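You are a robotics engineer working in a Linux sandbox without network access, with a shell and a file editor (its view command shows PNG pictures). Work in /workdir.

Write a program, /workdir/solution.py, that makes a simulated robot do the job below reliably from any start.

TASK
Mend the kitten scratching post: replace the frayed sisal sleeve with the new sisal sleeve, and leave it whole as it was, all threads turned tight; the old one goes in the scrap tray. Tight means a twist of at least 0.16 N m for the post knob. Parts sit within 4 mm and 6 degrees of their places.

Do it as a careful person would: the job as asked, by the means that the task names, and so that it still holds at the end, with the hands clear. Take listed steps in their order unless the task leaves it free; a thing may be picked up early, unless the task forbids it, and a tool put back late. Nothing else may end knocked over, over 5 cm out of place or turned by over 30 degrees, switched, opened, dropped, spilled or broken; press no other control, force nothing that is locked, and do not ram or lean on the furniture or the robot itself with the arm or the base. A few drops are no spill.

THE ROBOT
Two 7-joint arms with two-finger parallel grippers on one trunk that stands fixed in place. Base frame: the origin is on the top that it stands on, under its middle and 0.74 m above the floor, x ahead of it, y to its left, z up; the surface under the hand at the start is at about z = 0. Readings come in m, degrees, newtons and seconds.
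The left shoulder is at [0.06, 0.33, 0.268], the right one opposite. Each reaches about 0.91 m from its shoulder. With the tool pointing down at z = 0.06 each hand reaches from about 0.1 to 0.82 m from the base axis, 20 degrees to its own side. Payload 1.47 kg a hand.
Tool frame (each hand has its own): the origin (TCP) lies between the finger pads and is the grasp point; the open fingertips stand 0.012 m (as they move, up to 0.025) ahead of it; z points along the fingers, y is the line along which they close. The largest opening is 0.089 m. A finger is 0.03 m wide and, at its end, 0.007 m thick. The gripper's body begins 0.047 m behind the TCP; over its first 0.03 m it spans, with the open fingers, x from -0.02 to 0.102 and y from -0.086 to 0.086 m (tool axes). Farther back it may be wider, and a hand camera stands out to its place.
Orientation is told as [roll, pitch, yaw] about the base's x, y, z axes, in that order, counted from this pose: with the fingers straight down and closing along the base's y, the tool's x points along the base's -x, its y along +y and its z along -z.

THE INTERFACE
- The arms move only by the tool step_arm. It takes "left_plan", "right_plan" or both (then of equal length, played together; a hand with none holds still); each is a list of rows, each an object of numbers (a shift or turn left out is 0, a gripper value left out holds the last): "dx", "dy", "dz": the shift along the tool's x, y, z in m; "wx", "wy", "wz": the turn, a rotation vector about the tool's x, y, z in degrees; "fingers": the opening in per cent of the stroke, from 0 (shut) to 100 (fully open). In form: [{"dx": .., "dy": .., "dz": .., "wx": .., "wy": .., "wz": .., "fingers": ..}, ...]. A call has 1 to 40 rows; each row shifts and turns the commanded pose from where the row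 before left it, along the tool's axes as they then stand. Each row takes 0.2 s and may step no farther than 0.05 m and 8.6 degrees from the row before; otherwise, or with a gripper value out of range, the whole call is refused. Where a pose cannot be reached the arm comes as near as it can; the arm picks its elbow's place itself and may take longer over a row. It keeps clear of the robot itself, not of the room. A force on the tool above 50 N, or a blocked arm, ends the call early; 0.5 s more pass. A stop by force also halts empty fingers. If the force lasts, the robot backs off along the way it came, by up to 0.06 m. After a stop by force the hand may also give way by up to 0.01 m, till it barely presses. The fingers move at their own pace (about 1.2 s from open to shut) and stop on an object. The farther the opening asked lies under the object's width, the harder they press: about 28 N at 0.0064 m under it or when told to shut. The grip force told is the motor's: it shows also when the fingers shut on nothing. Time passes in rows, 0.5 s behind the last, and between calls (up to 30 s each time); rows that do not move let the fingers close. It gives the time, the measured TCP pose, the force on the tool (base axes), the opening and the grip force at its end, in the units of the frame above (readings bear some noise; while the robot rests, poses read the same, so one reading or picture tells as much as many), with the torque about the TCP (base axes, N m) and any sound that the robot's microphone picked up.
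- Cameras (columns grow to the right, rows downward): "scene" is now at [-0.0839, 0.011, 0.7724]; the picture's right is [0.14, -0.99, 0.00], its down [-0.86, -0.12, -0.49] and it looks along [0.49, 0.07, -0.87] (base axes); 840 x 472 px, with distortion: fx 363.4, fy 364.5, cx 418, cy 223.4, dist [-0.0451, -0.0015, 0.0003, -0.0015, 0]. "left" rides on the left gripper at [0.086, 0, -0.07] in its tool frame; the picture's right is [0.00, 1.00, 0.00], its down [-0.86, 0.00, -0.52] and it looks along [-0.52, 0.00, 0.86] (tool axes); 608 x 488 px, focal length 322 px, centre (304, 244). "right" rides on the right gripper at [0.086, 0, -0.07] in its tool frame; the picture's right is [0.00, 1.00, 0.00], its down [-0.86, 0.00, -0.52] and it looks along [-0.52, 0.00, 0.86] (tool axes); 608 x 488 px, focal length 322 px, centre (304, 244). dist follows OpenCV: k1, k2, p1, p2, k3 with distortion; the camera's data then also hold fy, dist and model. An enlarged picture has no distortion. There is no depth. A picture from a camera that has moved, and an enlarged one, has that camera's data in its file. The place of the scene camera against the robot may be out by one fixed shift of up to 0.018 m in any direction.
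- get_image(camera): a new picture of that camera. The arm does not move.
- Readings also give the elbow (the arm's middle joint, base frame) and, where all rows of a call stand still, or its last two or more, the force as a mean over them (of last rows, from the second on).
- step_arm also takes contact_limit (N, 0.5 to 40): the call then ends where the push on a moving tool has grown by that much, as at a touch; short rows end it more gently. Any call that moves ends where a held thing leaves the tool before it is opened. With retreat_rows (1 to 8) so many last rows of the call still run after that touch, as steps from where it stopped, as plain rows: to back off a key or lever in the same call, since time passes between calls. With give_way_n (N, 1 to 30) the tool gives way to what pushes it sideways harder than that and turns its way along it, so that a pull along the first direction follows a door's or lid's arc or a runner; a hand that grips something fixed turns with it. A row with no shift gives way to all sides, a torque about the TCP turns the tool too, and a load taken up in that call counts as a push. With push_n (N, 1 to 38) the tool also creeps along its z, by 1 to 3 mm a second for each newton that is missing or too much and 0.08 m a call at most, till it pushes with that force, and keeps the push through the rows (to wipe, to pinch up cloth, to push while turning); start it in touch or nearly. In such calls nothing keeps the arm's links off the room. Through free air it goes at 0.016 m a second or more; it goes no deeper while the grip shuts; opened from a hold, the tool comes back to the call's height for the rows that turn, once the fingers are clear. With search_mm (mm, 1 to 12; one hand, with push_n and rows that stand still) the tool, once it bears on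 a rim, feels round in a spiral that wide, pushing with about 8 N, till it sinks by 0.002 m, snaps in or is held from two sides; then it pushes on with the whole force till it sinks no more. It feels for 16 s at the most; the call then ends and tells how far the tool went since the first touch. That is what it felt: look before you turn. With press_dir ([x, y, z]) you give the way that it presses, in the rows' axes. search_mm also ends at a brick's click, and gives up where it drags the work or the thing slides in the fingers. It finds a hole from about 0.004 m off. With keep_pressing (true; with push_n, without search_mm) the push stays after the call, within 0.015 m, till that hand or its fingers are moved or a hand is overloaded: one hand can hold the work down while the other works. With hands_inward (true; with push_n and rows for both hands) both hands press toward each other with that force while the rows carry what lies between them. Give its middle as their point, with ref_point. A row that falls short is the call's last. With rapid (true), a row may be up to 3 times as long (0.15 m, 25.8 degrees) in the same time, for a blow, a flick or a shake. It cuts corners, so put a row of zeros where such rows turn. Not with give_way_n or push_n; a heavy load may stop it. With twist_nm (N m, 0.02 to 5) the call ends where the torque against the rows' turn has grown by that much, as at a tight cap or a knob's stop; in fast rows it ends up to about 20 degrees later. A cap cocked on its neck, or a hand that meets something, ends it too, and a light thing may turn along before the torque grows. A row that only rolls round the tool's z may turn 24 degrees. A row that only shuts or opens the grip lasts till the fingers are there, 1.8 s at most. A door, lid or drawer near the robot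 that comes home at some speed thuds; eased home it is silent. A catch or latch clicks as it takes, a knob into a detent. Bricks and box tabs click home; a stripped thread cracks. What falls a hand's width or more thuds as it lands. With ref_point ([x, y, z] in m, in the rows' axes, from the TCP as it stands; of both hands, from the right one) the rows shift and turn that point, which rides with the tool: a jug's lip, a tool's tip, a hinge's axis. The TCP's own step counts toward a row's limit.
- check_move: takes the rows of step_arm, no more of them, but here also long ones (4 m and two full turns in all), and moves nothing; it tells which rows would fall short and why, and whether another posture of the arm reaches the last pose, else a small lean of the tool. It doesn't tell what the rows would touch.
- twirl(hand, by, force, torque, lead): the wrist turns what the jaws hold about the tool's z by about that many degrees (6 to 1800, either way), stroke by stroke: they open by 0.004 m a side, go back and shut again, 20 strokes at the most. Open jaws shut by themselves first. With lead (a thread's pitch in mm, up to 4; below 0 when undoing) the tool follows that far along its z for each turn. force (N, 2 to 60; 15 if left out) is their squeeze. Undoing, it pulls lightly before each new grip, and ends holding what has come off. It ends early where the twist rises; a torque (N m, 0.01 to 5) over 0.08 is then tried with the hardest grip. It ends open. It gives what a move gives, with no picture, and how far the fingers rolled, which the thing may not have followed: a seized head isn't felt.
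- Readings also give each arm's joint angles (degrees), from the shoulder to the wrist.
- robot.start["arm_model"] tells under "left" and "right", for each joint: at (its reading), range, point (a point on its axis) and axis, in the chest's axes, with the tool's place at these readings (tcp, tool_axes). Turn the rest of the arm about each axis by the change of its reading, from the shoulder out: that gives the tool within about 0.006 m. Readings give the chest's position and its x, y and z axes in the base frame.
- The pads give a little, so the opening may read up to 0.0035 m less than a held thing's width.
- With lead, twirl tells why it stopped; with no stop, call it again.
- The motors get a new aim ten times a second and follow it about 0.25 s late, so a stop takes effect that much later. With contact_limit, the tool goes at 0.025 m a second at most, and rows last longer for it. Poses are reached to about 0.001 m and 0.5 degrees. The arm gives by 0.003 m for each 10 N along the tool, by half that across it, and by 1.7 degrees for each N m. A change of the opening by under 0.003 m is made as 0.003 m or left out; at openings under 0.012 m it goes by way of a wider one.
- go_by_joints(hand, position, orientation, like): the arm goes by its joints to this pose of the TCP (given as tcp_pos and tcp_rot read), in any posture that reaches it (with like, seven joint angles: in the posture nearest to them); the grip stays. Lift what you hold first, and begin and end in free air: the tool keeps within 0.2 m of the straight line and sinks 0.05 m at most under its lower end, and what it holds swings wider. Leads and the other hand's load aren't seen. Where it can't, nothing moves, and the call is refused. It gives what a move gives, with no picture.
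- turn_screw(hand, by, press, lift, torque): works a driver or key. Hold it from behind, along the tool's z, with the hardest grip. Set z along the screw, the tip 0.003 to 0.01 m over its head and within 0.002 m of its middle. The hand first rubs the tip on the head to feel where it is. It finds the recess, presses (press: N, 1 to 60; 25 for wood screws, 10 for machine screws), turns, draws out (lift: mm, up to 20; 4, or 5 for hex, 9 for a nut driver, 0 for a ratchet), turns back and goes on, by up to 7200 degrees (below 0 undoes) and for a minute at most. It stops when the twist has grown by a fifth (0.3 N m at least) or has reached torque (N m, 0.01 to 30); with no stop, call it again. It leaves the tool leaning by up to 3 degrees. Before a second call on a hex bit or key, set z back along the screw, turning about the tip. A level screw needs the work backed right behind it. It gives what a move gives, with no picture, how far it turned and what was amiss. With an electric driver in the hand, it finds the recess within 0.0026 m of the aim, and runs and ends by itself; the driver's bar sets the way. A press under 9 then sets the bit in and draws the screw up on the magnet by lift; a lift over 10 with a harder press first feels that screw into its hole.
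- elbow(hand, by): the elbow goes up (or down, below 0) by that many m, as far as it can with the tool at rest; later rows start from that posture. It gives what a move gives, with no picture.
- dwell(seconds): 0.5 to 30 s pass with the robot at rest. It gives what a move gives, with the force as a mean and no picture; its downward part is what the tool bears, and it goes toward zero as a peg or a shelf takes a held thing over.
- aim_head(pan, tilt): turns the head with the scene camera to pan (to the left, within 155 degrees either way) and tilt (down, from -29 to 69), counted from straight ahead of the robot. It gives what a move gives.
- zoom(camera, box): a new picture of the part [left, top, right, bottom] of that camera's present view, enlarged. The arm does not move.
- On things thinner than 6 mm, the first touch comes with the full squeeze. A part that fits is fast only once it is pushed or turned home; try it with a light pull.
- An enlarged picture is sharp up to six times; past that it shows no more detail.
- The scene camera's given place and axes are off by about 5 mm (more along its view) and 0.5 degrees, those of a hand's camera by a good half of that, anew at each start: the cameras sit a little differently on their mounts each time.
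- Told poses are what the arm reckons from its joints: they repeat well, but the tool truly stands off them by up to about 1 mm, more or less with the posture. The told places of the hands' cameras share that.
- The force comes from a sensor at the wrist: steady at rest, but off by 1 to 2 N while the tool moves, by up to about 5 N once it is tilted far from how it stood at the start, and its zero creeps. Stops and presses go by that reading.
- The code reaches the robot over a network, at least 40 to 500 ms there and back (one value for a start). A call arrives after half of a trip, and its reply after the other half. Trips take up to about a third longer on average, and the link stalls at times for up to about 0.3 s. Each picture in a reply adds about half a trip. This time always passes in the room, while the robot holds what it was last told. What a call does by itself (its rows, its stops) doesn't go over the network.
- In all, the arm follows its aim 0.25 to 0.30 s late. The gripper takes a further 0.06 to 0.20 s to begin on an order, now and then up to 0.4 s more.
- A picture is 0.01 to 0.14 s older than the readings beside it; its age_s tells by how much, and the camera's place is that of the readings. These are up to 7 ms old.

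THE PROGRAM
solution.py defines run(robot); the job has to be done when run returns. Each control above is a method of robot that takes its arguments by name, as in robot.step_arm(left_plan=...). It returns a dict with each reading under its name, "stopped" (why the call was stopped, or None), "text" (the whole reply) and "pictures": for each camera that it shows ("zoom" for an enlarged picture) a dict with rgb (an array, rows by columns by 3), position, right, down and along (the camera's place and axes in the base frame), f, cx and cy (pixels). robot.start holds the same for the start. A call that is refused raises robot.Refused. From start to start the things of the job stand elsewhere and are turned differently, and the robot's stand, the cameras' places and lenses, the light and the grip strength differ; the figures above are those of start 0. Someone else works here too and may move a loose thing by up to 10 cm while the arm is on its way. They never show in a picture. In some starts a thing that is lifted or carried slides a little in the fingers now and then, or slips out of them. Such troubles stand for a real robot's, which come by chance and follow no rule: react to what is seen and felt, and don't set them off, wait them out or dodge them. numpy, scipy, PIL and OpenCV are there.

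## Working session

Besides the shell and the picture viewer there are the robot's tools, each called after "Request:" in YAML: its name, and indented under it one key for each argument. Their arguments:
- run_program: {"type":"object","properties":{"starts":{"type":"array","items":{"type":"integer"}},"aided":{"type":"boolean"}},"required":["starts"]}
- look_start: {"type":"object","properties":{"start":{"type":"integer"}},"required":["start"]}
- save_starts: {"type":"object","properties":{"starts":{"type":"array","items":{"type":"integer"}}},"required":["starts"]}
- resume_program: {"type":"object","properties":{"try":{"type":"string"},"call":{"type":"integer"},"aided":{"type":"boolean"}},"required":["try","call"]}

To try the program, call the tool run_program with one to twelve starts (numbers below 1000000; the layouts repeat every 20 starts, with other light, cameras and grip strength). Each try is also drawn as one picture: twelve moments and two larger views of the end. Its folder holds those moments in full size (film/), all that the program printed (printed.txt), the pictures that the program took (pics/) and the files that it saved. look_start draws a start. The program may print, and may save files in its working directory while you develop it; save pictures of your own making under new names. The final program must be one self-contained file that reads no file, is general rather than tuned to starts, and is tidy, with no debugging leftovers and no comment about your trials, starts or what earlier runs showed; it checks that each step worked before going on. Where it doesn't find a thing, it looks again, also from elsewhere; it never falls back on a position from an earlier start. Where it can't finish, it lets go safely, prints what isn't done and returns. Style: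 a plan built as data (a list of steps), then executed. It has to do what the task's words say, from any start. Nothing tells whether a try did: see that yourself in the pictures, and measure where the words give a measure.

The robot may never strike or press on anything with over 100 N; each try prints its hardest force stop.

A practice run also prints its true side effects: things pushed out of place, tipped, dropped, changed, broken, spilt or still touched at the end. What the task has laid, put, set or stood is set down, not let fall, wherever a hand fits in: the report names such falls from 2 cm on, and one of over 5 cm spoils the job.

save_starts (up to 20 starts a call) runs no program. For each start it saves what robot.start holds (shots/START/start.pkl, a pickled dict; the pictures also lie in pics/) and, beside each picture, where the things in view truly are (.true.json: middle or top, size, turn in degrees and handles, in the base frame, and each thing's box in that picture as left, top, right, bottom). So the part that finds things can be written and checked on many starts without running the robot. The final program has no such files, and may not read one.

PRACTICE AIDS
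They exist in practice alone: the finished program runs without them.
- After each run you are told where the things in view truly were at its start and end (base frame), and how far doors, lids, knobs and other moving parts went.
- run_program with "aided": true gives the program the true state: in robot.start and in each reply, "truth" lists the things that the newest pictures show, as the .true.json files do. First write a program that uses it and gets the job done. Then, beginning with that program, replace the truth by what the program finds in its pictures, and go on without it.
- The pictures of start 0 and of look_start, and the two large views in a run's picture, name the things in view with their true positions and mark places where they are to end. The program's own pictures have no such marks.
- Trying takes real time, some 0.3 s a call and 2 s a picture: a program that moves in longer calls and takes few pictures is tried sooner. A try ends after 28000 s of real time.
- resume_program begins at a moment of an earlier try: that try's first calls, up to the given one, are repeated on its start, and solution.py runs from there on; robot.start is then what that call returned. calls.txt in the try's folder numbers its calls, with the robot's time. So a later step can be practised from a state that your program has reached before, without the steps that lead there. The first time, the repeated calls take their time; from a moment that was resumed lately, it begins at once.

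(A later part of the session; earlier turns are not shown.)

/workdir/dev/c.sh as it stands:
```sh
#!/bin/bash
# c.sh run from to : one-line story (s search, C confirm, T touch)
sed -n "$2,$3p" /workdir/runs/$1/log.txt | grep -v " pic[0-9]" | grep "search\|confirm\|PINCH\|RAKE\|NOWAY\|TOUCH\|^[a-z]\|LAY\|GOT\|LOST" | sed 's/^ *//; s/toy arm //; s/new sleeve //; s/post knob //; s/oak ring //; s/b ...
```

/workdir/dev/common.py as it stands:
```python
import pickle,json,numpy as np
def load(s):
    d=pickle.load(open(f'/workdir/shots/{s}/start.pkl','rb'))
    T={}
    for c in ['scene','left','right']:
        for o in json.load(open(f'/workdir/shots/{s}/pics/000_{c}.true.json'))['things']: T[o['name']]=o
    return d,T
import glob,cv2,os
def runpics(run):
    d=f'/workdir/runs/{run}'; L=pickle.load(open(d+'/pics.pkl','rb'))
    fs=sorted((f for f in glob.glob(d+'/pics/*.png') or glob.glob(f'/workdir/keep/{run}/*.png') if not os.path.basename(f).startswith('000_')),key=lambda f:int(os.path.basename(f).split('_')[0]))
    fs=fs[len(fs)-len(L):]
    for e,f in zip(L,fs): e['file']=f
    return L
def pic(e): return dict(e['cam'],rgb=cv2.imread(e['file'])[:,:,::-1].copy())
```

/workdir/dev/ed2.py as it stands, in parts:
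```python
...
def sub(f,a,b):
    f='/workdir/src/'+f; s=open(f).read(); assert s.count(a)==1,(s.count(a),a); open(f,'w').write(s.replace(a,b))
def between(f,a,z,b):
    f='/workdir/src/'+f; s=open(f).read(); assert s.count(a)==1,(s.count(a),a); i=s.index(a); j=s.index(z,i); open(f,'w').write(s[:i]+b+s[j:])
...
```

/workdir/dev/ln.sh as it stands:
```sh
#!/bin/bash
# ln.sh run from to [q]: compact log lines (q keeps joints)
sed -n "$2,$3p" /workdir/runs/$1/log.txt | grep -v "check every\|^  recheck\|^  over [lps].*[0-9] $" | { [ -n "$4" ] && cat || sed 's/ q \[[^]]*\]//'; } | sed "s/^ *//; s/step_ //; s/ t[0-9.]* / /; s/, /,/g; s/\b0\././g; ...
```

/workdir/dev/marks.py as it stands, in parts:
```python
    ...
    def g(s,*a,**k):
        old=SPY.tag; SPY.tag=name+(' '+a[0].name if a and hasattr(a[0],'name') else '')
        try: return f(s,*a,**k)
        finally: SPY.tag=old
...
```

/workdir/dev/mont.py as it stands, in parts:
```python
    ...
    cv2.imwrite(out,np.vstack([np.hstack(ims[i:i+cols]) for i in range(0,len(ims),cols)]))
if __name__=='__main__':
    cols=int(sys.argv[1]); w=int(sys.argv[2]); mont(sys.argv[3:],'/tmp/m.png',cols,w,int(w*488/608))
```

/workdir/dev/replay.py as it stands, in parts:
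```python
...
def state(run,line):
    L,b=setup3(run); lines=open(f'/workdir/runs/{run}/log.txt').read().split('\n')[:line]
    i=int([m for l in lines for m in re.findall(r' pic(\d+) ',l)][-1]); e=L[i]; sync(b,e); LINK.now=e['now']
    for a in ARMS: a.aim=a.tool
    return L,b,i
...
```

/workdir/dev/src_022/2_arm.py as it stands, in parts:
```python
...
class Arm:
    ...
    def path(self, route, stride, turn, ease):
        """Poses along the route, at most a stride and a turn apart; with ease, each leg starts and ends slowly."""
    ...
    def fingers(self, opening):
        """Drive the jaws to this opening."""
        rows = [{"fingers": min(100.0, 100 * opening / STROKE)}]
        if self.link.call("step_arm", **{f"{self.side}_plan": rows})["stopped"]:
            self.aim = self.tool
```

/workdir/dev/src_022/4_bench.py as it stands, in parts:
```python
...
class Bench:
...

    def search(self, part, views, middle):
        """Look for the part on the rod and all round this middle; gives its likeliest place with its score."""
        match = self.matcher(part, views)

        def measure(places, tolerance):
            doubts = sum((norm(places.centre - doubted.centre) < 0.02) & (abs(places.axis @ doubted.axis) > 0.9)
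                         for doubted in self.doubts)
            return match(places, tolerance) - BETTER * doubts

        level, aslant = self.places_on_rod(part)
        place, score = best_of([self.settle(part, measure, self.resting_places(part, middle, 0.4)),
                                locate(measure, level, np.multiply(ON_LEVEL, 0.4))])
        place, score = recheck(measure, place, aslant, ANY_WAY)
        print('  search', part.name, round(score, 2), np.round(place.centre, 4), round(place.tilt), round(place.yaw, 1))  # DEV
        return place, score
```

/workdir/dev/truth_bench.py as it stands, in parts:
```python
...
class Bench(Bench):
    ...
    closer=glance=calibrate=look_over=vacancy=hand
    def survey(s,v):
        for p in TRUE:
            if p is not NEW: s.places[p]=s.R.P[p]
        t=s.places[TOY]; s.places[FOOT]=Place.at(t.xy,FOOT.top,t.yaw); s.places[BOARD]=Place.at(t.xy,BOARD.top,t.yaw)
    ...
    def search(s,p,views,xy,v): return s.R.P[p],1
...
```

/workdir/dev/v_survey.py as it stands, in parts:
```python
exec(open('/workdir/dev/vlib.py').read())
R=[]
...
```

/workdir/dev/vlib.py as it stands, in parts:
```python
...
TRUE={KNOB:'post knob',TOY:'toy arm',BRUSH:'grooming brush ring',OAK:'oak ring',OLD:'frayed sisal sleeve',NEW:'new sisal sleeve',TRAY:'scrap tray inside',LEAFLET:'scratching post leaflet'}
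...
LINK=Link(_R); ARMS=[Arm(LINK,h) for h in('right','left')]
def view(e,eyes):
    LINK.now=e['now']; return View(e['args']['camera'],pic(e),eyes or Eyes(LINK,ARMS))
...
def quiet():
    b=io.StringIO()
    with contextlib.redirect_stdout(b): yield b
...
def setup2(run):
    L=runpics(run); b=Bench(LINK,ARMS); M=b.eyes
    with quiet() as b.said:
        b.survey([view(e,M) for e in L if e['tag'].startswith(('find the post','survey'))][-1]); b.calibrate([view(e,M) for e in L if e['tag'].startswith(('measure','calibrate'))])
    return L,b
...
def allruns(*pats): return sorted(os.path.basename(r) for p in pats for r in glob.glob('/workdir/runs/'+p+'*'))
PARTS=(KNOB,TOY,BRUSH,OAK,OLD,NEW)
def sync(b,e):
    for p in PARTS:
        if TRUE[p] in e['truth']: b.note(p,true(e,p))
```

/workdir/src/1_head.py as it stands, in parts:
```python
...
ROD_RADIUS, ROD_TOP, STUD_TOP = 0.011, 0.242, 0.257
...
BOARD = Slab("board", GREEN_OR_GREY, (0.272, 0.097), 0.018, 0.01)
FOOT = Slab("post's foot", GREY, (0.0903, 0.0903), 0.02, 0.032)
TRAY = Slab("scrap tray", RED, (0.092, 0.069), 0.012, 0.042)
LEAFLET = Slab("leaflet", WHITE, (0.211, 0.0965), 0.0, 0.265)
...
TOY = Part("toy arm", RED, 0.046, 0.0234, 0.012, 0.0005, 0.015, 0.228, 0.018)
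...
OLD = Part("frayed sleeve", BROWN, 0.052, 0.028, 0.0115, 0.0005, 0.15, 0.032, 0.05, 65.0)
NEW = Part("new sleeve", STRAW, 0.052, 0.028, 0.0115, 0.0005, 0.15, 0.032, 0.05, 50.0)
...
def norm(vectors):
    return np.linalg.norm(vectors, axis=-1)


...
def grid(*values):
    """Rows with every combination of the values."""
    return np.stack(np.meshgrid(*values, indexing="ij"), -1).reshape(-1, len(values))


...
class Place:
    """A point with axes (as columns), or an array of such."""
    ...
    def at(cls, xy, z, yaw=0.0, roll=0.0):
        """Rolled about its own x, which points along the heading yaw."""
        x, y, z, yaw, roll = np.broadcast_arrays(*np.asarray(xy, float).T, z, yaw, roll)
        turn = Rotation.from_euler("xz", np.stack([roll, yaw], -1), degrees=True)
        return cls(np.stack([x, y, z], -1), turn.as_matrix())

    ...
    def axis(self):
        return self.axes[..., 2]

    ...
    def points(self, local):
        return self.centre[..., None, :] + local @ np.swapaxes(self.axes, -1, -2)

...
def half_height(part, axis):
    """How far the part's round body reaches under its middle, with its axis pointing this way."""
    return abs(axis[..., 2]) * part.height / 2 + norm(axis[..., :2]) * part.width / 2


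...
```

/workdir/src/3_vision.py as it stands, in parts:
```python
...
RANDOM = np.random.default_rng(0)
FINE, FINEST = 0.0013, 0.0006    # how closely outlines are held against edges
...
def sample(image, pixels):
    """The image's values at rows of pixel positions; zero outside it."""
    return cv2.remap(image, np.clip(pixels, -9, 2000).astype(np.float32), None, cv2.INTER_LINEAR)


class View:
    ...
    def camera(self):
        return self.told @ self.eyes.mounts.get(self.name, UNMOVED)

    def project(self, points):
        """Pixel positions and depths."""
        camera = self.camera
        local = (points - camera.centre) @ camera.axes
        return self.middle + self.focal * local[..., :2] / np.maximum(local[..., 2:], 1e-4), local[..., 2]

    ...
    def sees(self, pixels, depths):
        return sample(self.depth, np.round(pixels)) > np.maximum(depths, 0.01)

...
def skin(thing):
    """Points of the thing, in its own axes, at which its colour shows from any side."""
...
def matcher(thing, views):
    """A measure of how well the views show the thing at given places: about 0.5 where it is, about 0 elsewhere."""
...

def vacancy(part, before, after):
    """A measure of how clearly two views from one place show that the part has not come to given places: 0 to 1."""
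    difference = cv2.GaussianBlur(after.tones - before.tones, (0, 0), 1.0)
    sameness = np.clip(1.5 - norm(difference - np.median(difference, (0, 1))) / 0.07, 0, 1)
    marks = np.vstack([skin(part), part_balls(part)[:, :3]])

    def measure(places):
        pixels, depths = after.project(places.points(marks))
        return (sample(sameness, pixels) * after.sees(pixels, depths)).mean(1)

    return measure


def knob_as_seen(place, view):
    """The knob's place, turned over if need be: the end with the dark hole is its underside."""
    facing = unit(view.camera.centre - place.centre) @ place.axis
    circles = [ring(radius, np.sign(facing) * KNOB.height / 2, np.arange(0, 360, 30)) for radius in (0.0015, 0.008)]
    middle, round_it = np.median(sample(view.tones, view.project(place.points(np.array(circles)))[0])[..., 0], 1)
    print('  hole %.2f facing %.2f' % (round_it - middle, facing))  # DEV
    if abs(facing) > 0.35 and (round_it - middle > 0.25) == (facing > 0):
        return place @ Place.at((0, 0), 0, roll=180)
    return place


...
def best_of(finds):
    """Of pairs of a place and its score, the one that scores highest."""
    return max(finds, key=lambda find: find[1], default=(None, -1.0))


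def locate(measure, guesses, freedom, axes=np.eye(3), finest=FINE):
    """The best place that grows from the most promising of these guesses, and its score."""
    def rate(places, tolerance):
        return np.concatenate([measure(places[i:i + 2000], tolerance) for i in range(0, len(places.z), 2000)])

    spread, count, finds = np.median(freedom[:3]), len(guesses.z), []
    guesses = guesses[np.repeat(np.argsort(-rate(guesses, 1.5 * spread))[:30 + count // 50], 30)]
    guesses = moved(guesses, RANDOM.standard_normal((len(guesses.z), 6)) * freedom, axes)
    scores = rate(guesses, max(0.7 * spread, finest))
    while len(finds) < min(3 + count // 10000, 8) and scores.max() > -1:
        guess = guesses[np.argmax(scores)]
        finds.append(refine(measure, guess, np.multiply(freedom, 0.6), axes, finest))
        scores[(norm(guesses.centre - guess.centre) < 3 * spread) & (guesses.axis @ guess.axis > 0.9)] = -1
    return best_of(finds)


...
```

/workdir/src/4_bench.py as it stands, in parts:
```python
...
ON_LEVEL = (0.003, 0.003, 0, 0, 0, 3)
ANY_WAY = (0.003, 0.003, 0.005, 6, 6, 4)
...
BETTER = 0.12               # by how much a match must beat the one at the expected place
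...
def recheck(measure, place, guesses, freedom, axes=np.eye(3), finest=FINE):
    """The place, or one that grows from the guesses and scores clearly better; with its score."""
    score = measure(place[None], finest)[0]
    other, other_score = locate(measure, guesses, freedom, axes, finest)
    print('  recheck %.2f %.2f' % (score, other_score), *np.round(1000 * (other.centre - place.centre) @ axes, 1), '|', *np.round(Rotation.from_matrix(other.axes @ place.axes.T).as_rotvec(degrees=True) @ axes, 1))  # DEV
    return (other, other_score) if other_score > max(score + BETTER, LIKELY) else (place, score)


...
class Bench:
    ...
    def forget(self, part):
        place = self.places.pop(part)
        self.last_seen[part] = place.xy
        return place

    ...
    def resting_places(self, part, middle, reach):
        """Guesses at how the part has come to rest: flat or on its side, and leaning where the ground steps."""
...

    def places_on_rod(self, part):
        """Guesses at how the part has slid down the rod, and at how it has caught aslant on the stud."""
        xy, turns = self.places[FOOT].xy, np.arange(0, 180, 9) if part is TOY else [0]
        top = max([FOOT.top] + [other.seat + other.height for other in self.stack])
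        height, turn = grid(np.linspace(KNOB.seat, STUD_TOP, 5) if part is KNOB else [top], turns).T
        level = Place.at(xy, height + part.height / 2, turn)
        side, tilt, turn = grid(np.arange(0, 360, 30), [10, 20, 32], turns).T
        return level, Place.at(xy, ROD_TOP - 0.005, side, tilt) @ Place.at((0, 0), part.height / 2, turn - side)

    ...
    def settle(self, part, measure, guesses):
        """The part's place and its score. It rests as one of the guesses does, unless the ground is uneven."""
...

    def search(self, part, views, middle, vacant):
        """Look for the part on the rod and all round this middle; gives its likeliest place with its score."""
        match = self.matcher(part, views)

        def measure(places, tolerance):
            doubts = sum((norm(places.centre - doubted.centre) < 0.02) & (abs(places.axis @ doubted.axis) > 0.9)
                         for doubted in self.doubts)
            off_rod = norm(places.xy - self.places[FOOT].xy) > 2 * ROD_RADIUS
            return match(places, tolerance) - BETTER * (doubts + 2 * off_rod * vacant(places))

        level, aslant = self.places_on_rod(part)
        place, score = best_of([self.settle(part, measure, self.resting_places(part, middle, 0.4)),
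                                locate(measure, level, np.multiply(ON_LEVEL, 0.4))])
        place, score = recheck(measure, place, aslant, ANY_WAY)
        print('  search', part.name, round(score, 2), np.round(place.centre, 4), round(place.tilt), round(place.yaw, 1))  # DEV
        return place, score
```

```bash
cd /workdir && bash dev/ln.sh 028_start18 222 322 | cut -c1-130 | grep -v "^#[0-9]* pic"; echo; bash dev/ln.sh 028_start9 385 403 | cut -c1-130| grep -v "^#[0-9]* pic"
```

```text
search frayed sleeve .49 [ .2762 -.1254 .0516] 100 85.9
LAY frayed sleeve [.276,-.127,.054] 58.0 79
#143 l [.2276,-.1227,.1606] [.0,15.3,177.8] F [.7,-.4,.7] w .0797 .1 
confirm frayed sleeve .49 [ .2766 -.1268 .0516] 100 86.6
#145 l [.2277,-.1257,.1614] [.1,14.8,178.9] F [.9,.0,.6] w .0797 .1 
#146 l [.2279,-.1262,.0606] [.0,14.8,178.8] F [1.0,.0,.4] w .0797 .0 
#148 l [.2278,-.1263,.0609] [.1,14.8,178.9] F [1.0,-.1,.5] w .0544 26.5 
T frayed sisal sleeve [.276,-.128,.054] 58.0 79
#150 l [.2283,-.1261,.1032] [.0,15.0,178.8] F [.8,.3,-.9] w .0544 26.8 
T frayed sisal sleeve [.276,-.128,.096] 59.0 79
T frayed sisal sleeve [.276,-.127,.096] 59.0 79
#153 l [.4382,.2261,.1856] [.4,-64.9,-90.4] F [1.0,-.8,-.3] w .0544 26.7 
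T frayed sisal sleeve [.439,.227,.137] 108.0 1
#154 l [.4378,.2251,.1353] [.4,-65.0,-90.4] F [.9,-.6,-.9] w .0544 27.1 
T frayed sisal sleeve [.439,.225,.086] 108.0 1
#155 l [.4379,.2245,.1245] [.0,-64.9,-90.0] F [.4,-.8,1.4] w .0544 26.2 TOUCH
T frayed sisal sleeve [.439,.225,.075] 108.0 1
#156 l [.4379,.2245,.1244] [.0,-64.9,-90.0] F [.8,-1.0,.8] w .0659 .0 
T frayed sisal sleeve [.439,.224,.075] 108.0 0
#157 l [.4381,.2244,.2252] [.0,-64.9,-90.0] F [.9,-1.1,1.0] w .0659 .1 
confirm frayed sleeve .06 [.4318 .2072 .075 ] 0 -91.5
recover frayed sleeve: frayed sleeve did not stay where it was put
== let go safely 595.4
#160 l [.3034,.6222,.4796] [.2,-.3,-130.0] F [1.1,-.4,.9] w .0659 .0 
== recover frayed sleeve 601.9
#163 l [.4318,.2672,.3597] [.1,20.0,-120.1] F [.5,.0,.7] w .089 .0 
#166 l [.4319,.1472,.3601] [.1,19.8,-149.6] F [1.0,-.6,.5] w .089 .0 
search frayed sleeve .26 [.4388 .2262 .075 ] 0 -.7
#169 l [.2911,.2921,.3606] [.1,20.1,-149.9] F [.9,-.2,.9] w .089 .1 
search frayed sleeve .33 [.439 .2258 .075 ] 0 .6
LAY frayed sleeve [.439,.224,.075] 108.0 0
#174 l [.439,.2264,.2247] [.1,-64.9,-107.4] F [.9,-.9,.6] w .08 .0 
confirm frayed sleeve .22 [.4376 .2268 .075 ] 0 -3.4
#176 l [.4381,.227,.2243] [.1,-64.8,-111.3] F [.9,-.5,.7] w .08 .0 
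#177 l [.4377,.2265,.1255] [.0,-64.9,-111.3] F [.7,-.4,1.0] w .08 .1 
#179 l [.4379,.2266,.1259] [.1,-64.8,-111.6] F [1.1,-.5,.9] w .0528 25.0 
T frayed sisal sleeve [.438,.224,.075] 108.0 0
#181 l [.4379,.2272,.187] [.1,-64.8,-111.5] F [.6,-.7,-.7] w .0528 25.3 
T frayed sisal sleeve [.438,.225,.137] 108.0 0
T frayed sisal sleeve [.438,.224,.137] 108.0 0
GOT frayed sleeve [.438,.224,.137] 108.0 0
T frayed sisal sleeve [.438,.225,.136] 108.0 0
#184 l [.4383,.301,.186] [.0,-65.0,-90.0] F [.3,-.8,-.9] w .0528 25.6 
T frayed sisal sleeve [.439,.298,.135] 129.0 0
#185 l [.4383,.301,.1357] [-.2,-65.0,-90.0] F [.4,-.4,-.5] w .0528 25.2 
T frayed sisal sleeve [.439,.299,.085] 129.0 0
#186 l [.4387,.3001,.1258] [-.4,-65.0,-89.7] F [.4,-.9,1.3] w .0528 25.0 TOUCH
T frayed sisal sleeve [.439,.298,.075] 129.0 0
#187 l [.4388,.3001,.1257] [-.4,-65.0,-89.7] F [.9,-.7,.6] w .0659 .1 
T frayed sisal sleeve [.44,.297,.075] 129.0 0
#188 l [.4383,.3007,.2261] [.8,-65.0,-90.8] F [.6,-.8,.7] w .0659 .1 
confirm frayed sleeve .12 [.4335 .2827 .075 ] 0 -95.2
recover frayed sleeve: frayed sleeve did not stay where it was put
== let go safely 670.8
#191 l [.2483,.6598,.4805] [.3,.1,-120.1] F [1.1,-.3,.6] w .0659 .0 
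LOST frayed sleeve [.44,.297,.075] 129.0 0

#239 r [.4717,.012,.156] [.2,-50.0,-35.1] F [-.2,.6,.0] w .0797 .0 
#240 r [.4707,.011,.1564] [-.1,-50.0,-35.0] F [-4.0,-2.5,2.1] w .0544 27.8 
T new sisal sleeve [.471,.011,.107] -130.0 0
#242 r [.4714,.0115,.4007] [.0,-50.0,-34.9] F [-.1,.4,-1.8] w .0544 27.8 
T new sisal sleeve [.471,.011,.33] -132.0 1
#244 r [.4719,.0117,.4035] [.0,-50.0,-34.9] F [-.3,.5,-1.8] w .0544 28.0 
T new sisal sleeve [.471,.011,.333] -132.0 0
GOT new sleeve [.471,.011,.333] -132.0 0
T new sisal sleeve [.471,.011,.333] -132.0 1
#246 r [.382,.1564,.1873] [.0,-49.5,.0] F [.0,.5,-1.4] w .0544 27.7 
T new sisal sleeve [.381,.155,.117] -97.0 1
#247 r [.3818,.157,.1457] [.0,-49.5,.0] F [-.5,-.1,.0] w .0544 27.7 TOUCH
T new sisal sleeve [.381,.156,.075] -97.0 1
recover new sleeve: new sleeve did not come to rest at right height
== let go safely 720.9
```

```bash
cd /workdir && sed -n 386,393p runs/028_start9/log.txt | grep "pic\|recheck"; sed -n 250,258p runs/028_start18/log.txt | grep "pic\|recheck"; cat > dev/sh2.py <<'E'
# sh2.py run:idx ... -> /tmp/m.png   (idx may be Lnnn = last picture before that log line)
import sys,re; sys.path.insert(0,'/workdir/dev')
from common import *
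def index(run,i):
    if i[0]!='L': return int(i)
    return int(re.findall(r' pic(\d+) ','\n'.join(open(f'/workdir/runs/{run}/log.txt').read().split('\n')[:int(i[1:])]))[-1])
if __name__=='__main__':
    ims=[]
    for a in sys.argv[1:]:
        r,I=a.split(':'); L=runpics(r)
        for i in I.split(','):
            im=cv2.resize(cv2.imread(L[index(r,i)]['file']),(500,400),interpolation=cv2.INTER_AREA); cv2.putText(im,f'{r[9:]}:{index(r,i)}',(3,16),0,.6,(0,255,255),2); ims.append(im)
    while len(ims)>3 and len(ims)%3: ims.append(0*ims[0])
    cv2.imwrite('/tmp/m.png',np.vstack([np.hstack(ims[i:i+3]) for i in range(0,len(ims),3)]))
E
python3 dev/sh2.py 028_start9:L389,L393 028_start18:L258,L236,L240,L274
```

```text
   #241 pic73 {'camera': 'right'} lift new sleeve
   #243 pic74 {'camera': 'right'} in_hand new sleeve
  recheck 0.37 0.68 -1.0 -0.0 -2.8 | 0.0 -0.5 0.0
   #158 pic46 {'camera': 'left'} confirm frayed sleeve
  recheck 0.06 0.17 1.8 3.5 0.2 | 4.7 -1.5 -5.6
  recheck 0.11 0.15 7.8 0.8 0.5 | 2.7 -4.7 -3.0
```

View /tmp/m.png

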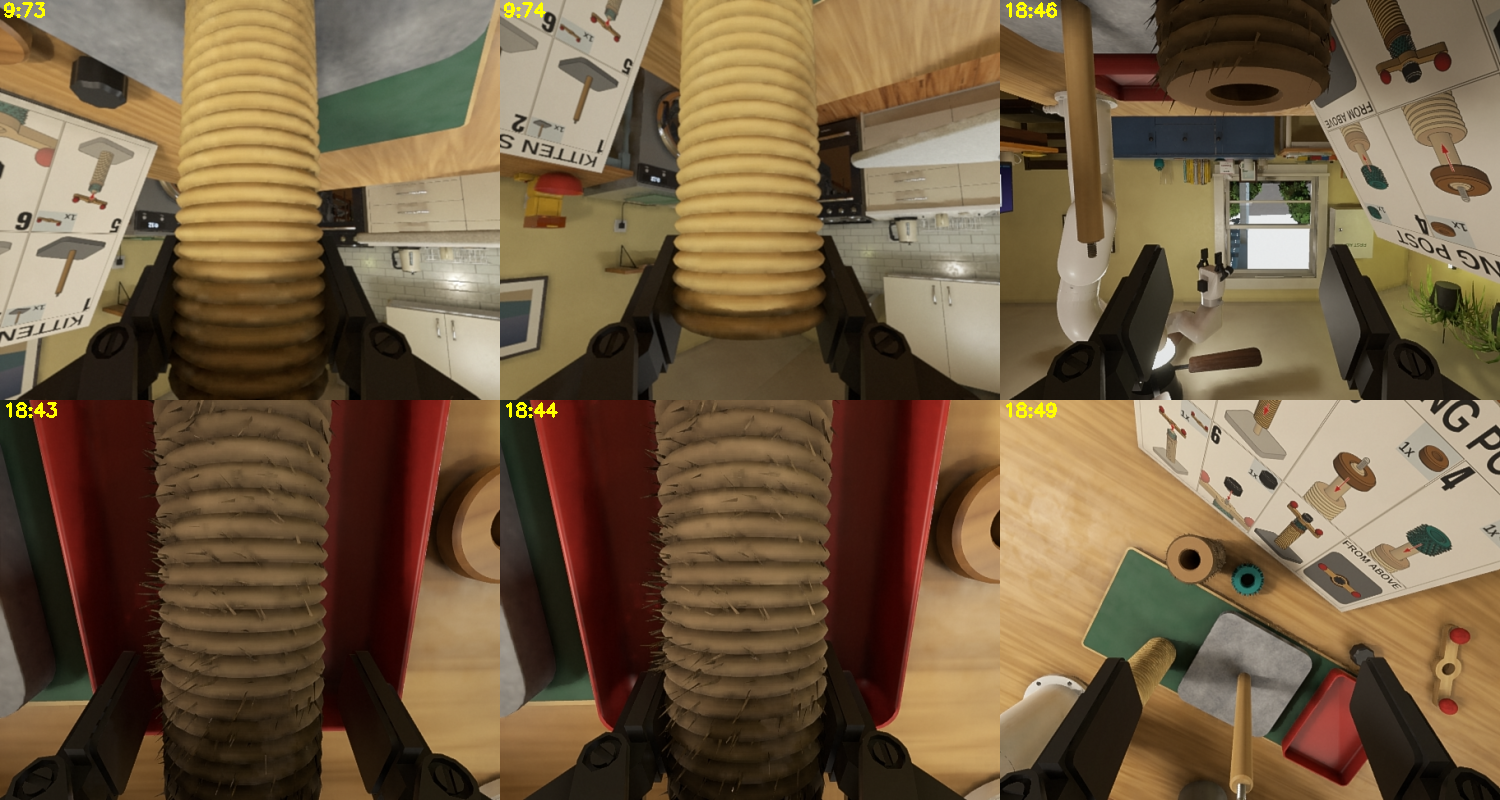

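```bash
cd /workdir && for a in "10 338 620" "13 212 480" "5 405 640" "6 210 420" "2 505 767" "9 485 589" "16 969 1200"; do set -- $a; echo "## $1"; bash dev/c.sh 028_start$1 $2 $3 | cut -c1-900; done; python3 dev/sh2.py 028_start10:L362 028_start13:L232 028_start5:L425 028_start6:L230 028_start2:L525 028_start16:L990
```

```text
## 10
T[.424 .053 .177]|T[.425 .053 .176]|s .18 [.474 .034 .026] 90 75|s .17 [.487 .016 .026] 90 62|s .14 [.413 .085 .052] 109 14|s .18 [.482 .074 .026] 90 116|s .19 [.462 .041 .075] 0 1|LAY [.468 .04 .074] 25.0 41|C .22 [.467 .021 .076] 19 2|C .21 [.463 .038 .076] 19 -27|C .18 [.478 .037 .076] 19 -6|C .18 [.461 .035 .076] 19 -6|C .42 [.466 .039 .076] 37 -42|NOWAY new sleeve|s .14 [.469 .017 .026] 90 55|s .12 [.505 .056 .026] 90 99|s .13 [.524 -.185 .026] 90 4|s .16 [.441 .021 .026] 90 171|s .13 [.440 .021 .026] 90 171|C .15 [.444 .008 .026] 90 166|recover new sleeve: fingers do not get round new sleeve|s .18 [.477 .038 .026] 90 82|s .15 [.517 .029 .075] 0 -4|s .15 [.523 -.185 .026] 90 1|s .15 [.469 .016 .026] 90 55|s .13 [.305 -.195 .166] 55 3|LAY [.468 .04 .074] 25.0 41|C .12 [.491 .044 .026] 90 88|s .13 [.473 .031 .026] 90 75|s .12 [.215 .414 .031] 86 1|s .13 [.507 .060 .026] 90 56
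## 13
s .11 [.301 .004 .063] 94 173|s .1 [.217 .408 .026] 90 176|s .1 [.301 -.032 .114] 12 173|s .06 [.452 .282 .062] 98 115|s .12 [.126 .431 .026] 90 122|LAY [.298 -.005 .097] -34.0 36|C -.06 [.11 .450 .026] 90 106|s .13 [.199 .413 .026] 90 177|s .15 [.626 .096 .026] 90 175|s .08 [.191 -.474 .026] 90 89|s .06 [2.972e-01 -2.000e-04 5.800e-02] 90 7|s .07 [.122 .463 .026] 90 173|NOWAY frayed sleeve|s .12 [.669 -.096 .026] 90 -3|s .07 [.134 .348 .026] 90 135|s .11 [.301 .021 .107] 0 -1|s .04 [.585 -.029 .026] 90 82|s .08 [.231 .449 .026] 90 -2|NOWAY frayed sleeve|s .19 [.603 -.143 .026] 90 98|s .11 [.076 .463 .026] 90 -6|s .05 [.131 -.415 .026] 90 17|s .06 [.223 .329 .069] 61 8|s .12 [.048 -.289 .026] 90 99|NOWAY frayed sleeve|s .11 [.283 -.018 .128] 40 86|s .13 [.086 .461 .026] 90 -1
## 5
s .19 [.453 .116 .026] 90 92|s .12 [.459 .105 .026] 90 81|s .12 [.389 .118 .112] 31 36|s .12 [.461 .150 .026] 90 121|s .12 [.367 -.173 .128] 38 43|LAY [.453 .116 .067] -105.0 128|NOWAY new sleeve|s .2 [.136 -.034 .026] 90 2|s .13 [.467 .098 .026] 90 78|s .09 [.511 .081 .026] 90 75|s .11 [.513 .108 .026] 90 80|s .16 [.466 .109 .116] 39 88|C .0 [.140 -.047 .026] 90 -21|s .13 [.468 .133 .026] 90 104|s .1 [.387 .114 .112] 31 31|s .1 [.246 -.224 .075] 0 .6|s .16 [.454 .145 .026] 90 120|s .13 [.458 .120 .052] 109 106|NOWAY new sleeve|s .13 [.460 .214 .026] 90 172|s .17 [.464 .093 .026] 90 73|s .25 [.390 .041 .124] 39 164|s .09 [.460 .129 .054] 111 127
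## 6
s .17 [.020 .170 .026] 90 133|s .19 [.019 .172 .026] 90 133|s .03 [.120 -.330 .026] 90 51|s .04 [.539 .243 .026] 90 105|s .09 [.075 .311 .026] 90 131|LAY [.021 .173 .026] -46.0 90|NOWAY frayed sleeve|s .08 [.092 .311 .026] 90 141|s .08 [.074 .464 .026] 90 173|s .08 [.259 -.470 .026] 90 91|s .06 [.458 .184 .031] 94 85|s .09 [.076 .310 .026] 90 128|NOWAY frayed sleeve|s .07 [.207 .414 .026] 90 175|s .09 [.206 .414 .026] 90 -.9|s .11 [.187 -.476 .026] 90 89|s .05 [.446 .231 .026] 90 -1|s .06 [.177 .405 .026] 90 51|C .05 [.171 -.494 .026] 90 89|s .18 [.151 -.486 .026] 90 91|s .05 [.170 .010 .075] 0 -2
## 2
s .16 [.513 -.165 .026] 90 67|s .11 [.469 -.047 .026] 90 154|s .17 [.291 -.184 .04] 90 91|s .15 [.291 -.181 .04] 90 90|s .15 [.452 -.075 .031] 94 72|LAY [.446 -.065 .068] -139.0 51|C .34 [.302 -.183 .04] 90 90|C .35 [.291 -.183 .04] 90 90|GOT [.446 -.065 .068] -139.0 51|recover new sleeve: left arm fell short of its pose|T[.422 -.072 .178]|s .23 [.515 -.199 .026] 90 95|s .09 [.547 .148 .026] 90 91|s .21 [.478 -.186 .026] 90 -5|s .14 [.544 .062 .026] 90 65|s .12 [.526 .034 .026] 90 58|LAY [.453 .019 .034] -53.0 84|C .05 [.503 -.221 .026] 90 115|s .1 [.467 .026 .057] 113 154|s .13 [.445 .035 .061] 115 134|s .11 [.442 .021 .065] 90 152|s .12 [.551 .104 .026] 90 74|s .07 [.484 .066 .046] 106 127|C .19 [.460 .026 .061] 115 142|C .19 [.462 .026 .061] 115 144|recover new sleeve: fingers do not hold new sleeve|LOST [.453 .019 .034] -53.0 84
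## 9
s .47 [.468 .231 .040] 92 25|LAY [.468 .231 .04] -154.0 90|C .38 [.468 .228 .040] 92 25|C .18 [.448 .271 .040] 92 25|recover new sleeve: fingers do not hold new sleeve|s .37 [.467 .231 .045] 96 23|LAY [.468 .231 .04] -154.0 90|C .28 [.470 .227 .045] 96 22|T[.494 .207 .054]|recover new sleeve: did not come to rest at right height|T[.493 .207 .054]|T[.493 .207 .054]|LOST [.494 .16 .05] 157.0 98
## 16
s .33 [.426 -.050 .007] 0 -99|LAY [.422 -.05 .025] 81.0 83|NOWAY toy arm|NOPINCH toy arm|s .3 [.426 -.051 .007] 0 -100|NOWAY toy arm|NOPINCH toy arm|s .21 [.427 -.050 .023] 121 -114|s .11 [.302 -.053 .037] 121 177|s .12 [.482 -.117 .007] 0 -180|s .18 [.482 -.117 .007] 0 179|s .28 [.277 -.110 .030] 117 178|T[.276 -.067 .091]|s .22 [.481 -.103 .007] 0 -167|s .08 [.287 -.040 .037] 121 159|s .11 [.482 -.118 .007] 0 178|s .47 [.409 -.049 .024] 83 -99|NOPINCH toy arm|NOPINCH toy arm|s .19 [.426 -.051 .023] 121 -112|s .07 [.283 -.055 .037] 121 -178|s .11 [.419 -.048 .044] 120 -110|s .33 [.408 -.048 .023] 83 -99|NOPINCH toy arm|s .23 [.481 -.102 .007] 0 -167|s .12 [.306 -.009 .061] 119 -171|s .12 [.483 -.117 .007] 0 180|s .18 [.483 -.117 .007] 0 179
```

View /tmp/m.png

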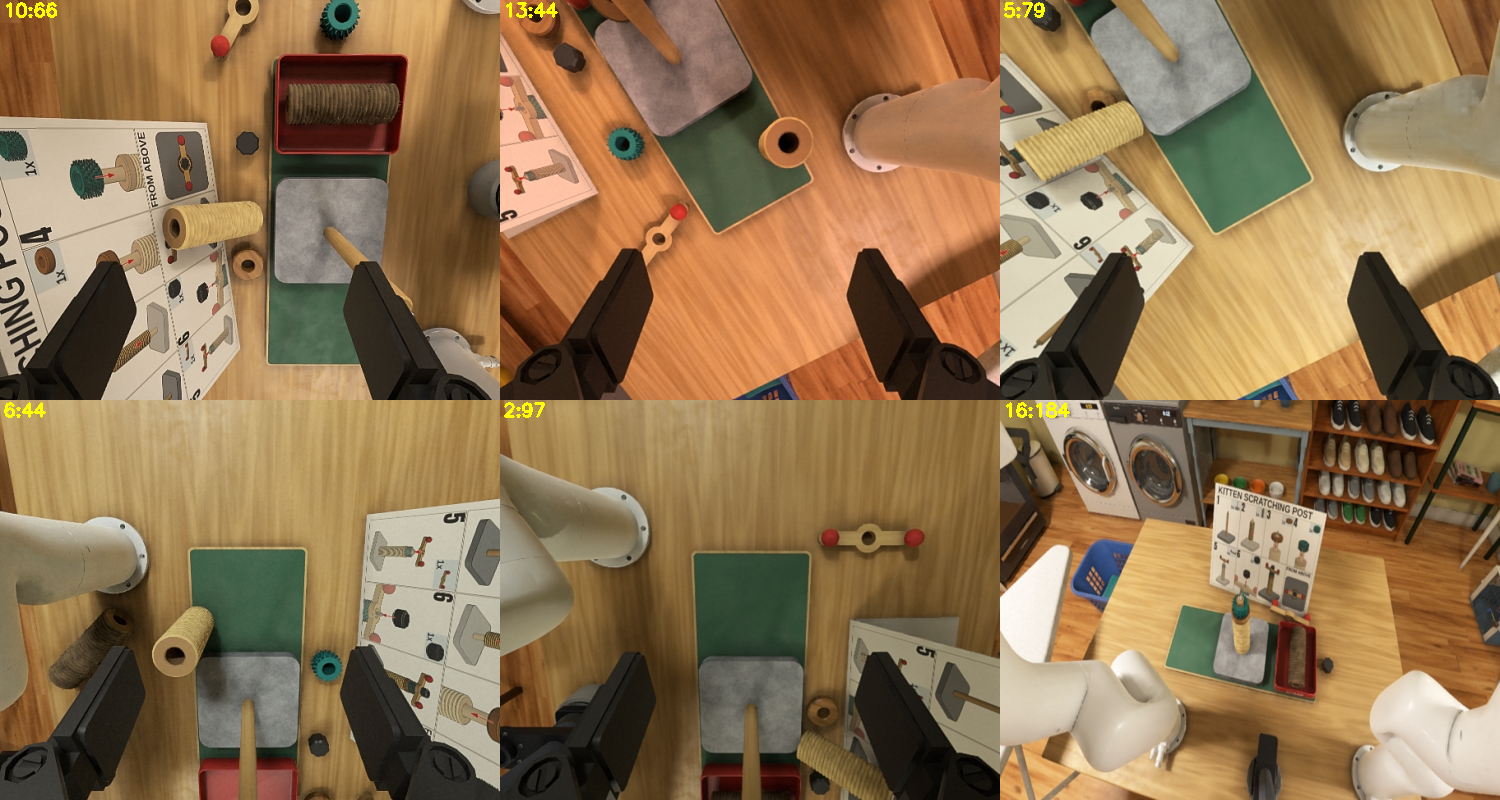

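```bash
cd /workdir
cat > dev/eps.py <<'E'
# episodes of searching, from runs: eps.py pattern -> /tmp/eps_<pattern>.pkl
exec(open('/workdir/dev/vlib.py').read())
NAMES={t.name:t for t in (BOARD,FOOT,TRAY,LEAFLET,*PARTS)}
def bench(run):
    f='/workdir/dev/setups/%s.pkl'%run; os.makedirs('/workdir/dev/setups',exist_ok=True)
    if not os.path.exists(f):
        L,b=setup2(run); pickle.dump(({t.name:(p.centre,p.axes) for t,p in b.places.items()},{n:(p.centre,p.axes) for n,p in b.eyes.mounts.items()},b.eyes.casts),open(f,'wb'))
    P,M,C=pickle.load(open(f,'rb')); b=Bench(LINK,ARMS); b.places={NAMES[n]:Place(*p) for n,p in P.items()}; b.eyes.mounts.update({n:Place(*p) for n,p in M.items()}); b.eyes.casts=C
    L=runpics(run); b.as_found=view([e for e in L if e['tag'].startswith('find the post')][-1],b.eyes)
    return L,b
def episodes(run):
    L=runpics(run); out=[]
    for i,e in enumerate(L):
        if e['tag'].startswith('find ') and e['tag'][5:] in NAMES:
            p=NAMES[e['tag'][5:]]
            if e['args']['camera']=='scene' and 'box' not in e['args']: out.append(dict(run=run,part=p.name,scene=i,hands=[],zooms=[]))
            elif out: out[-1]['zooms' if 'box' in e['args'] else 'hands'].append(i); out[-1]['t']=e['truth'][TRUE[p]]
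    keep=[]
    for o in out:
        if o['hands'] and o['hands'][-1]<310 and not(keep and keep[-1]['part']==o['part'] and norm(np.subtract(keep[-1]['t']['centre'],o['t']['centre']))<.004): keep.append(o)
    return keep
def stage(o):
    L,b=bench(o['run']); p=NAMES[o['part']]; sync(b,L[o['hands'][-1]]); b.forget(p)
    return L,b,p,view(L[o['scene']],b.eyes),[view(L[i],b.eyes) for i in o['hands']]
if __name__=='__main__' and sys.argv[0].endswith('eps.py'):
    E=[]
    for run in allruns(sys.argv[1]):
        for o in episodes(run):
            L,b,p,S,H=stage(o); c=o['t']['centre']; g=grid(np.arange(0,360,8),[o['t']['tilt']],np.arange(0,180,10) if p is TOY else [0])
            G=Place.at(c[:2],c[2],g[:,0],g[:,1])@Place.at((0,0),-.0125*(p is TOY),g[:,2])
            pl,sc=locate(b.matcher(p,H+[S]),G,(.002,.002,.002,3,3,3)); o['place']=(pl.centre,pl.axes); E.append(o)
            print(len(E)-1,run[9:],p.name[:3],c,o['t']['tilt'],'fit %.0fmm %d %.2f |'%(1000*norm(pl.centre-c),pl.tilt,sc),*['%.2f'%matcher(p,[v])(pl[None],FINE)[0] for v in [S]+H],flush=True)
    pickle.dump(E,open('/workdir/dev/setups/eps_%s.pkl'%sys.argv[1],'wb'))
E
export OMP_NUM_THREADS=1; time python3 dev/eps.py 028 | sed 's/\b0\././g'; python3 -c "
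import sys; sys.path.insert(0,'dev'); from common import *
L=runpics('028_start2'); print(pic(L[3])['rgb'].shape,L[3]['args'],L[3]['cam']['f'])"
```

```text
0 10 fra [.276, -.129, .04] 90 fit 1mm 91 .49 | .37 .55 .52
1 10 new [.468, .04, .074] 41 fit 2mm 39 .36 | .27 .39 .37 .21 .20 .35 .18
2 13 fra [.298, -.005, .097] 36 fit 1mm 36 .42 | .45 .47 .47 -.20 .38 .33 .43
3 16 fra [.269, -.082, .054] 78 fit 3mm 78 .48 | .45 .47 .45 .05 .52
4 16 new [.311, .137, .303] 21 fit 3mm 23 .44 | .45 .50 .26
5 16 new [.312, .116, .304] 18 fit 1mm 18 .48 | .43 .48 .48
6 16 oak [.385, .141, .299] 0 fit 4mm 6 -.11 | -.13 -.09 -.12
7 16 bru [.292, .125, .248] 22 fit 0mm 20 .45 | .48 .44 .39
8 16 toy [.304, -.259, .02] 0 fit 13mm 1 .60 | .53 .62 .61
9 16 toy [.422, -.05, .025] 83 fit 14mm 83 .36 | .16 .51 .46
10 18 fra [.276, -.127, .054] 79 fit 1mm 78 .52 | .56 .48 .46
11 18 fra [.439, .224, .075] 0 fit 3mm 0 .42 | .55 .31 .38 .39
12 2 fra [.312, -.165, .055] 78 fit 2mm 79 .37 | .39 .37 .32
13 2 new [.307, .0, .303] 21 fit 1mm 21 .53 | .45 .50 .61
14 2 new [.446, -.065, .068] 51 fit 1mm 51 .39 | .37 .40 .42 .28 .37 .41 .35
15 2 new [.453, .019, .034] 84 fit 3mm 82 .28 | .18 .31 .23 .20 .32 .29 .06
16 5 fra [.432, .004, .075] 0 fit 2mm 0 .39 | .43 .33 .37
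17 5 new [.221, .33, .036] 90 fit 0mm 88 .43 | .34 .52 .41
18 5 new [.453, .116, .067] 128 fit 1mm 127 .39 | .34 .35 .41 .47 .31 .41 .05
19 6 fra [.021, .173, .026] 90 fit 2mm 89 .15 | .22 .08 .21 .21 .08 -.20 .13
20 9 toy [.47, .01, .248] 0 fit 12mm 1 .49 | .43 .47 .48
21 9 fra [.425, -.011, .058] 90 fit 1mm 89 .36 | .37 .25 .44
22 9 new [.471, .01, .107] 0 fit 3mm 0 .54 | .58 .54 .45
23 9 new [.381, .155, .075] 0 fit 1mm 0 .45 | .40 .52 .39
24 9 new [.468, .231, .04] 90 fit 2mm 90 .42 | .24 .49 .49
(475, 840, 3) {'camera': 'scene', 'box': [231, 145, 511, 425]} 710.9
real	2m37.325s
user	2m36.729s
sys	0m0.756s
```

```bash
cd /workdir && cat > /tmp/e.py <<'E'
exec(open('dev/ed2.py').read())
V='3_vision.py'; H='1_head.py'
between(V,'def vacancy(','def knob_as_seen','''def novelty(before, after):
    """A measure, for rows of points, of how two views from one place differ there: 1 all, -1 not at all, 0 unseen."""
    difference = cv2.GaussianBlur(after.tones - before.tones, (0, 0), 1.0)
    change = np.clip(norm(difference - np.median(difference, (0, 1))) / 0.035 - 2, -1, 1)

    def measure(points):
        pixels, depths = after.project(points)
        return (sample(change, pixels) * after.sees(pixels, depths)).mean(1)

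    return measure


''')
sub(V,'''def locate(measure, guesses, freedom, axes=np.eye(3), finest=FINE):
    """The best place that grows from the most promising of these guesses, and its score."""
    def rate(places, tolerance):
        return np.concatenate([measure(places[i:i + 2000], tolerance) for i in range(0, len(places.z), 2000)])

''','''def rate(measure, places, *arguments):
    """The measure at many places."""
    return np.concatenate([[], *(measure(places[i:i + 2000], *arguments) for i in range(0, len(places.z), 2000))])


def locate(measure, guesses, freedom, axes=np.eye(3), finest=FINE):
    """The best place that grows from the most promising of these guesses, and its score."""
''')
sub(V,'rate(guesses, 1.5 * spread)','rate(measure, guesses, 1.5 * spread)')
sub(V,'rate(guesses, max(','rate(measure, guesses, max(')
between(B,'    def vacancy(','    def survey','')
sub(B,'''    def places_on_rod(''','''    def leaning_places(self, part, changed):
        """Guesses, drawn by lot, at how the part leans on something at the places that look changed."""
        (low, high), marks = np.add(self.table, [[-0.04, -0.1], [0.05, 0.1]]), skin(part)
        cells = grid(*map(np.arange, low, high, [0.008] * 2), np.arange(0.012, 0.05 + part.height / 2, 0.008))
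        cells = Place.at(cells[:, :2], cells[:, 2])
        core = np.vstack([np.eye(3), -np.eye(3)]) * min(part.height, part.width) * 0.4
        cells = cells[np.argsort(-rate(lambda places: changed(places.points(core)), cells))[:8000]]
        turns = Rotation.from_quat(RANDOM.standard_normal((80 * len(cells.z), 4)))
        lots = Place(np.repeat(cells.centre, 80, 0), turns.as_matrix())
        lots = lots[abs(lots.z - half_height(part, lots.axis) - 0.02) < 0.025]
        return lots[np.argsort(-rate(lambda places: changed(places.points(marks)), lots))[:30000]]

    def places_on_rod(''')
between(B,'    def search(self',"        print('  search'",'''    def search(self, part, views, middle):
        """Look for the part on the rod and all round this middle; gives its likeliest place with its score.

        A part that has gone astray is likelier where the first view, the scene camera's, shows a change.
        """
        match, marks, astray = self.matcher(part, views), skin(part), part in self.last_seen
        changed = novelty(self.as_found, views[0])

        def measure(places, tolerance):
            doubts = sum((norm(places.centre - doubted.centre) < 0.02) & (abs(places.axis @ doubted.axis) > 0.9)
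                         for doubted in self.doubts)
            off_rod = norm(places.xy - self.places[FOOT].xy) > 2 * ROD_RADIUS
            return match(places, tolerance) - BETTER * (doubts + astray * off_rod * (1 - changed(places.points(marks))))

        level, aslant = self.places_on_rod(part)
        place, score = best_of([self.settle(part, measure, self.resting_places(part, middle, 0.4)),
                                locate(measure, level, np.multiply(ON_LEVEL, 0.4))])
        if astray:
            place, score = recheck(measure, place, aslant, ANY_WAY)
            place, score = recheck(measure, place, self.leaning_places(part, changed), np.multiply(ANY_WAY, 1.5))
''')
E
python3 /tmp/e.py; cat > dev/v_eps.py <<'E'
exec(open('/workdir/dev/eps.py').read())
E=[o for f in sorted(glob.glob('/workdir/dev/setups/eps_*.pkl')) for o in pickle.load(open(f,'rb'))]
for k in map(int,sys.argv[2:]):
    o=E[k]; L,b,p,S,H=stage(o); b.last_seen[p]=np.zeros(2); T=Place(*o['place']); out=[]
    for n in map(int,sys.argv[1].split(',')):
        t0=time.time()
        with quiet() as q: pl,sc=b.search(p,[S]+H[:n],H[:n][-1].camera.xy)
        out.append('%s%.2f %.0fmm %.0f° %.0fs'%('' if norm(pl.centre-T.centre)<.008 else 'X',sc,1000*norm(pl.centre-T.centre),np.degrees(np.arccos(min(1,abs(pl.axis@T.axis)))),time.time()-t0))
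    print(k,p.name[:3],' | '.join(out),flush=True)
E
export OMP_NUM_THREADS=1; (python3 dev/v_eps.py 2,2,3 1 2 9 19 > /tmp/a & python3 dev/v_eps.py 2,2,3 14 15 18 21 > /tmp/b; wait); cat /tmp/a /tmp/b
```

```text
1 new 0.37 4mm 1° 13s | 0.38 3mm 1° 13s | 0.37 0mm 1° 14s
2 fra 0.48 0mm 0° 13s | 0.48 0mm 0° 13s | 0.47 1mm 0° 15s
9 toy 0.37 0mm 2° 28s | 0.37 1mm 2° 28s | 0.38 2mm 3° 28s
19 fra 0.21 0mm 1° 10s | 0.21 0mm 2° 10s | 0.18 1mm 1° 12s
14 new 0.43 1mm 1° 12s | 0.43 1mm 1° 12s | 0.40 1mm 1° 14s
15 new 0.27 5mm 5° 13s | X0.15 11mm 8° 13s | 0.24 0mm 0° 15s
18 new 0.37 0mm 0° 14s | 0.38 1mm 0° 14s | 0.40 0mm 0° 15s
21 fra 0.33 0mm 1° 13s | 0.33 0mm 1° 13s | 0.33 0mm 1° 13s
```

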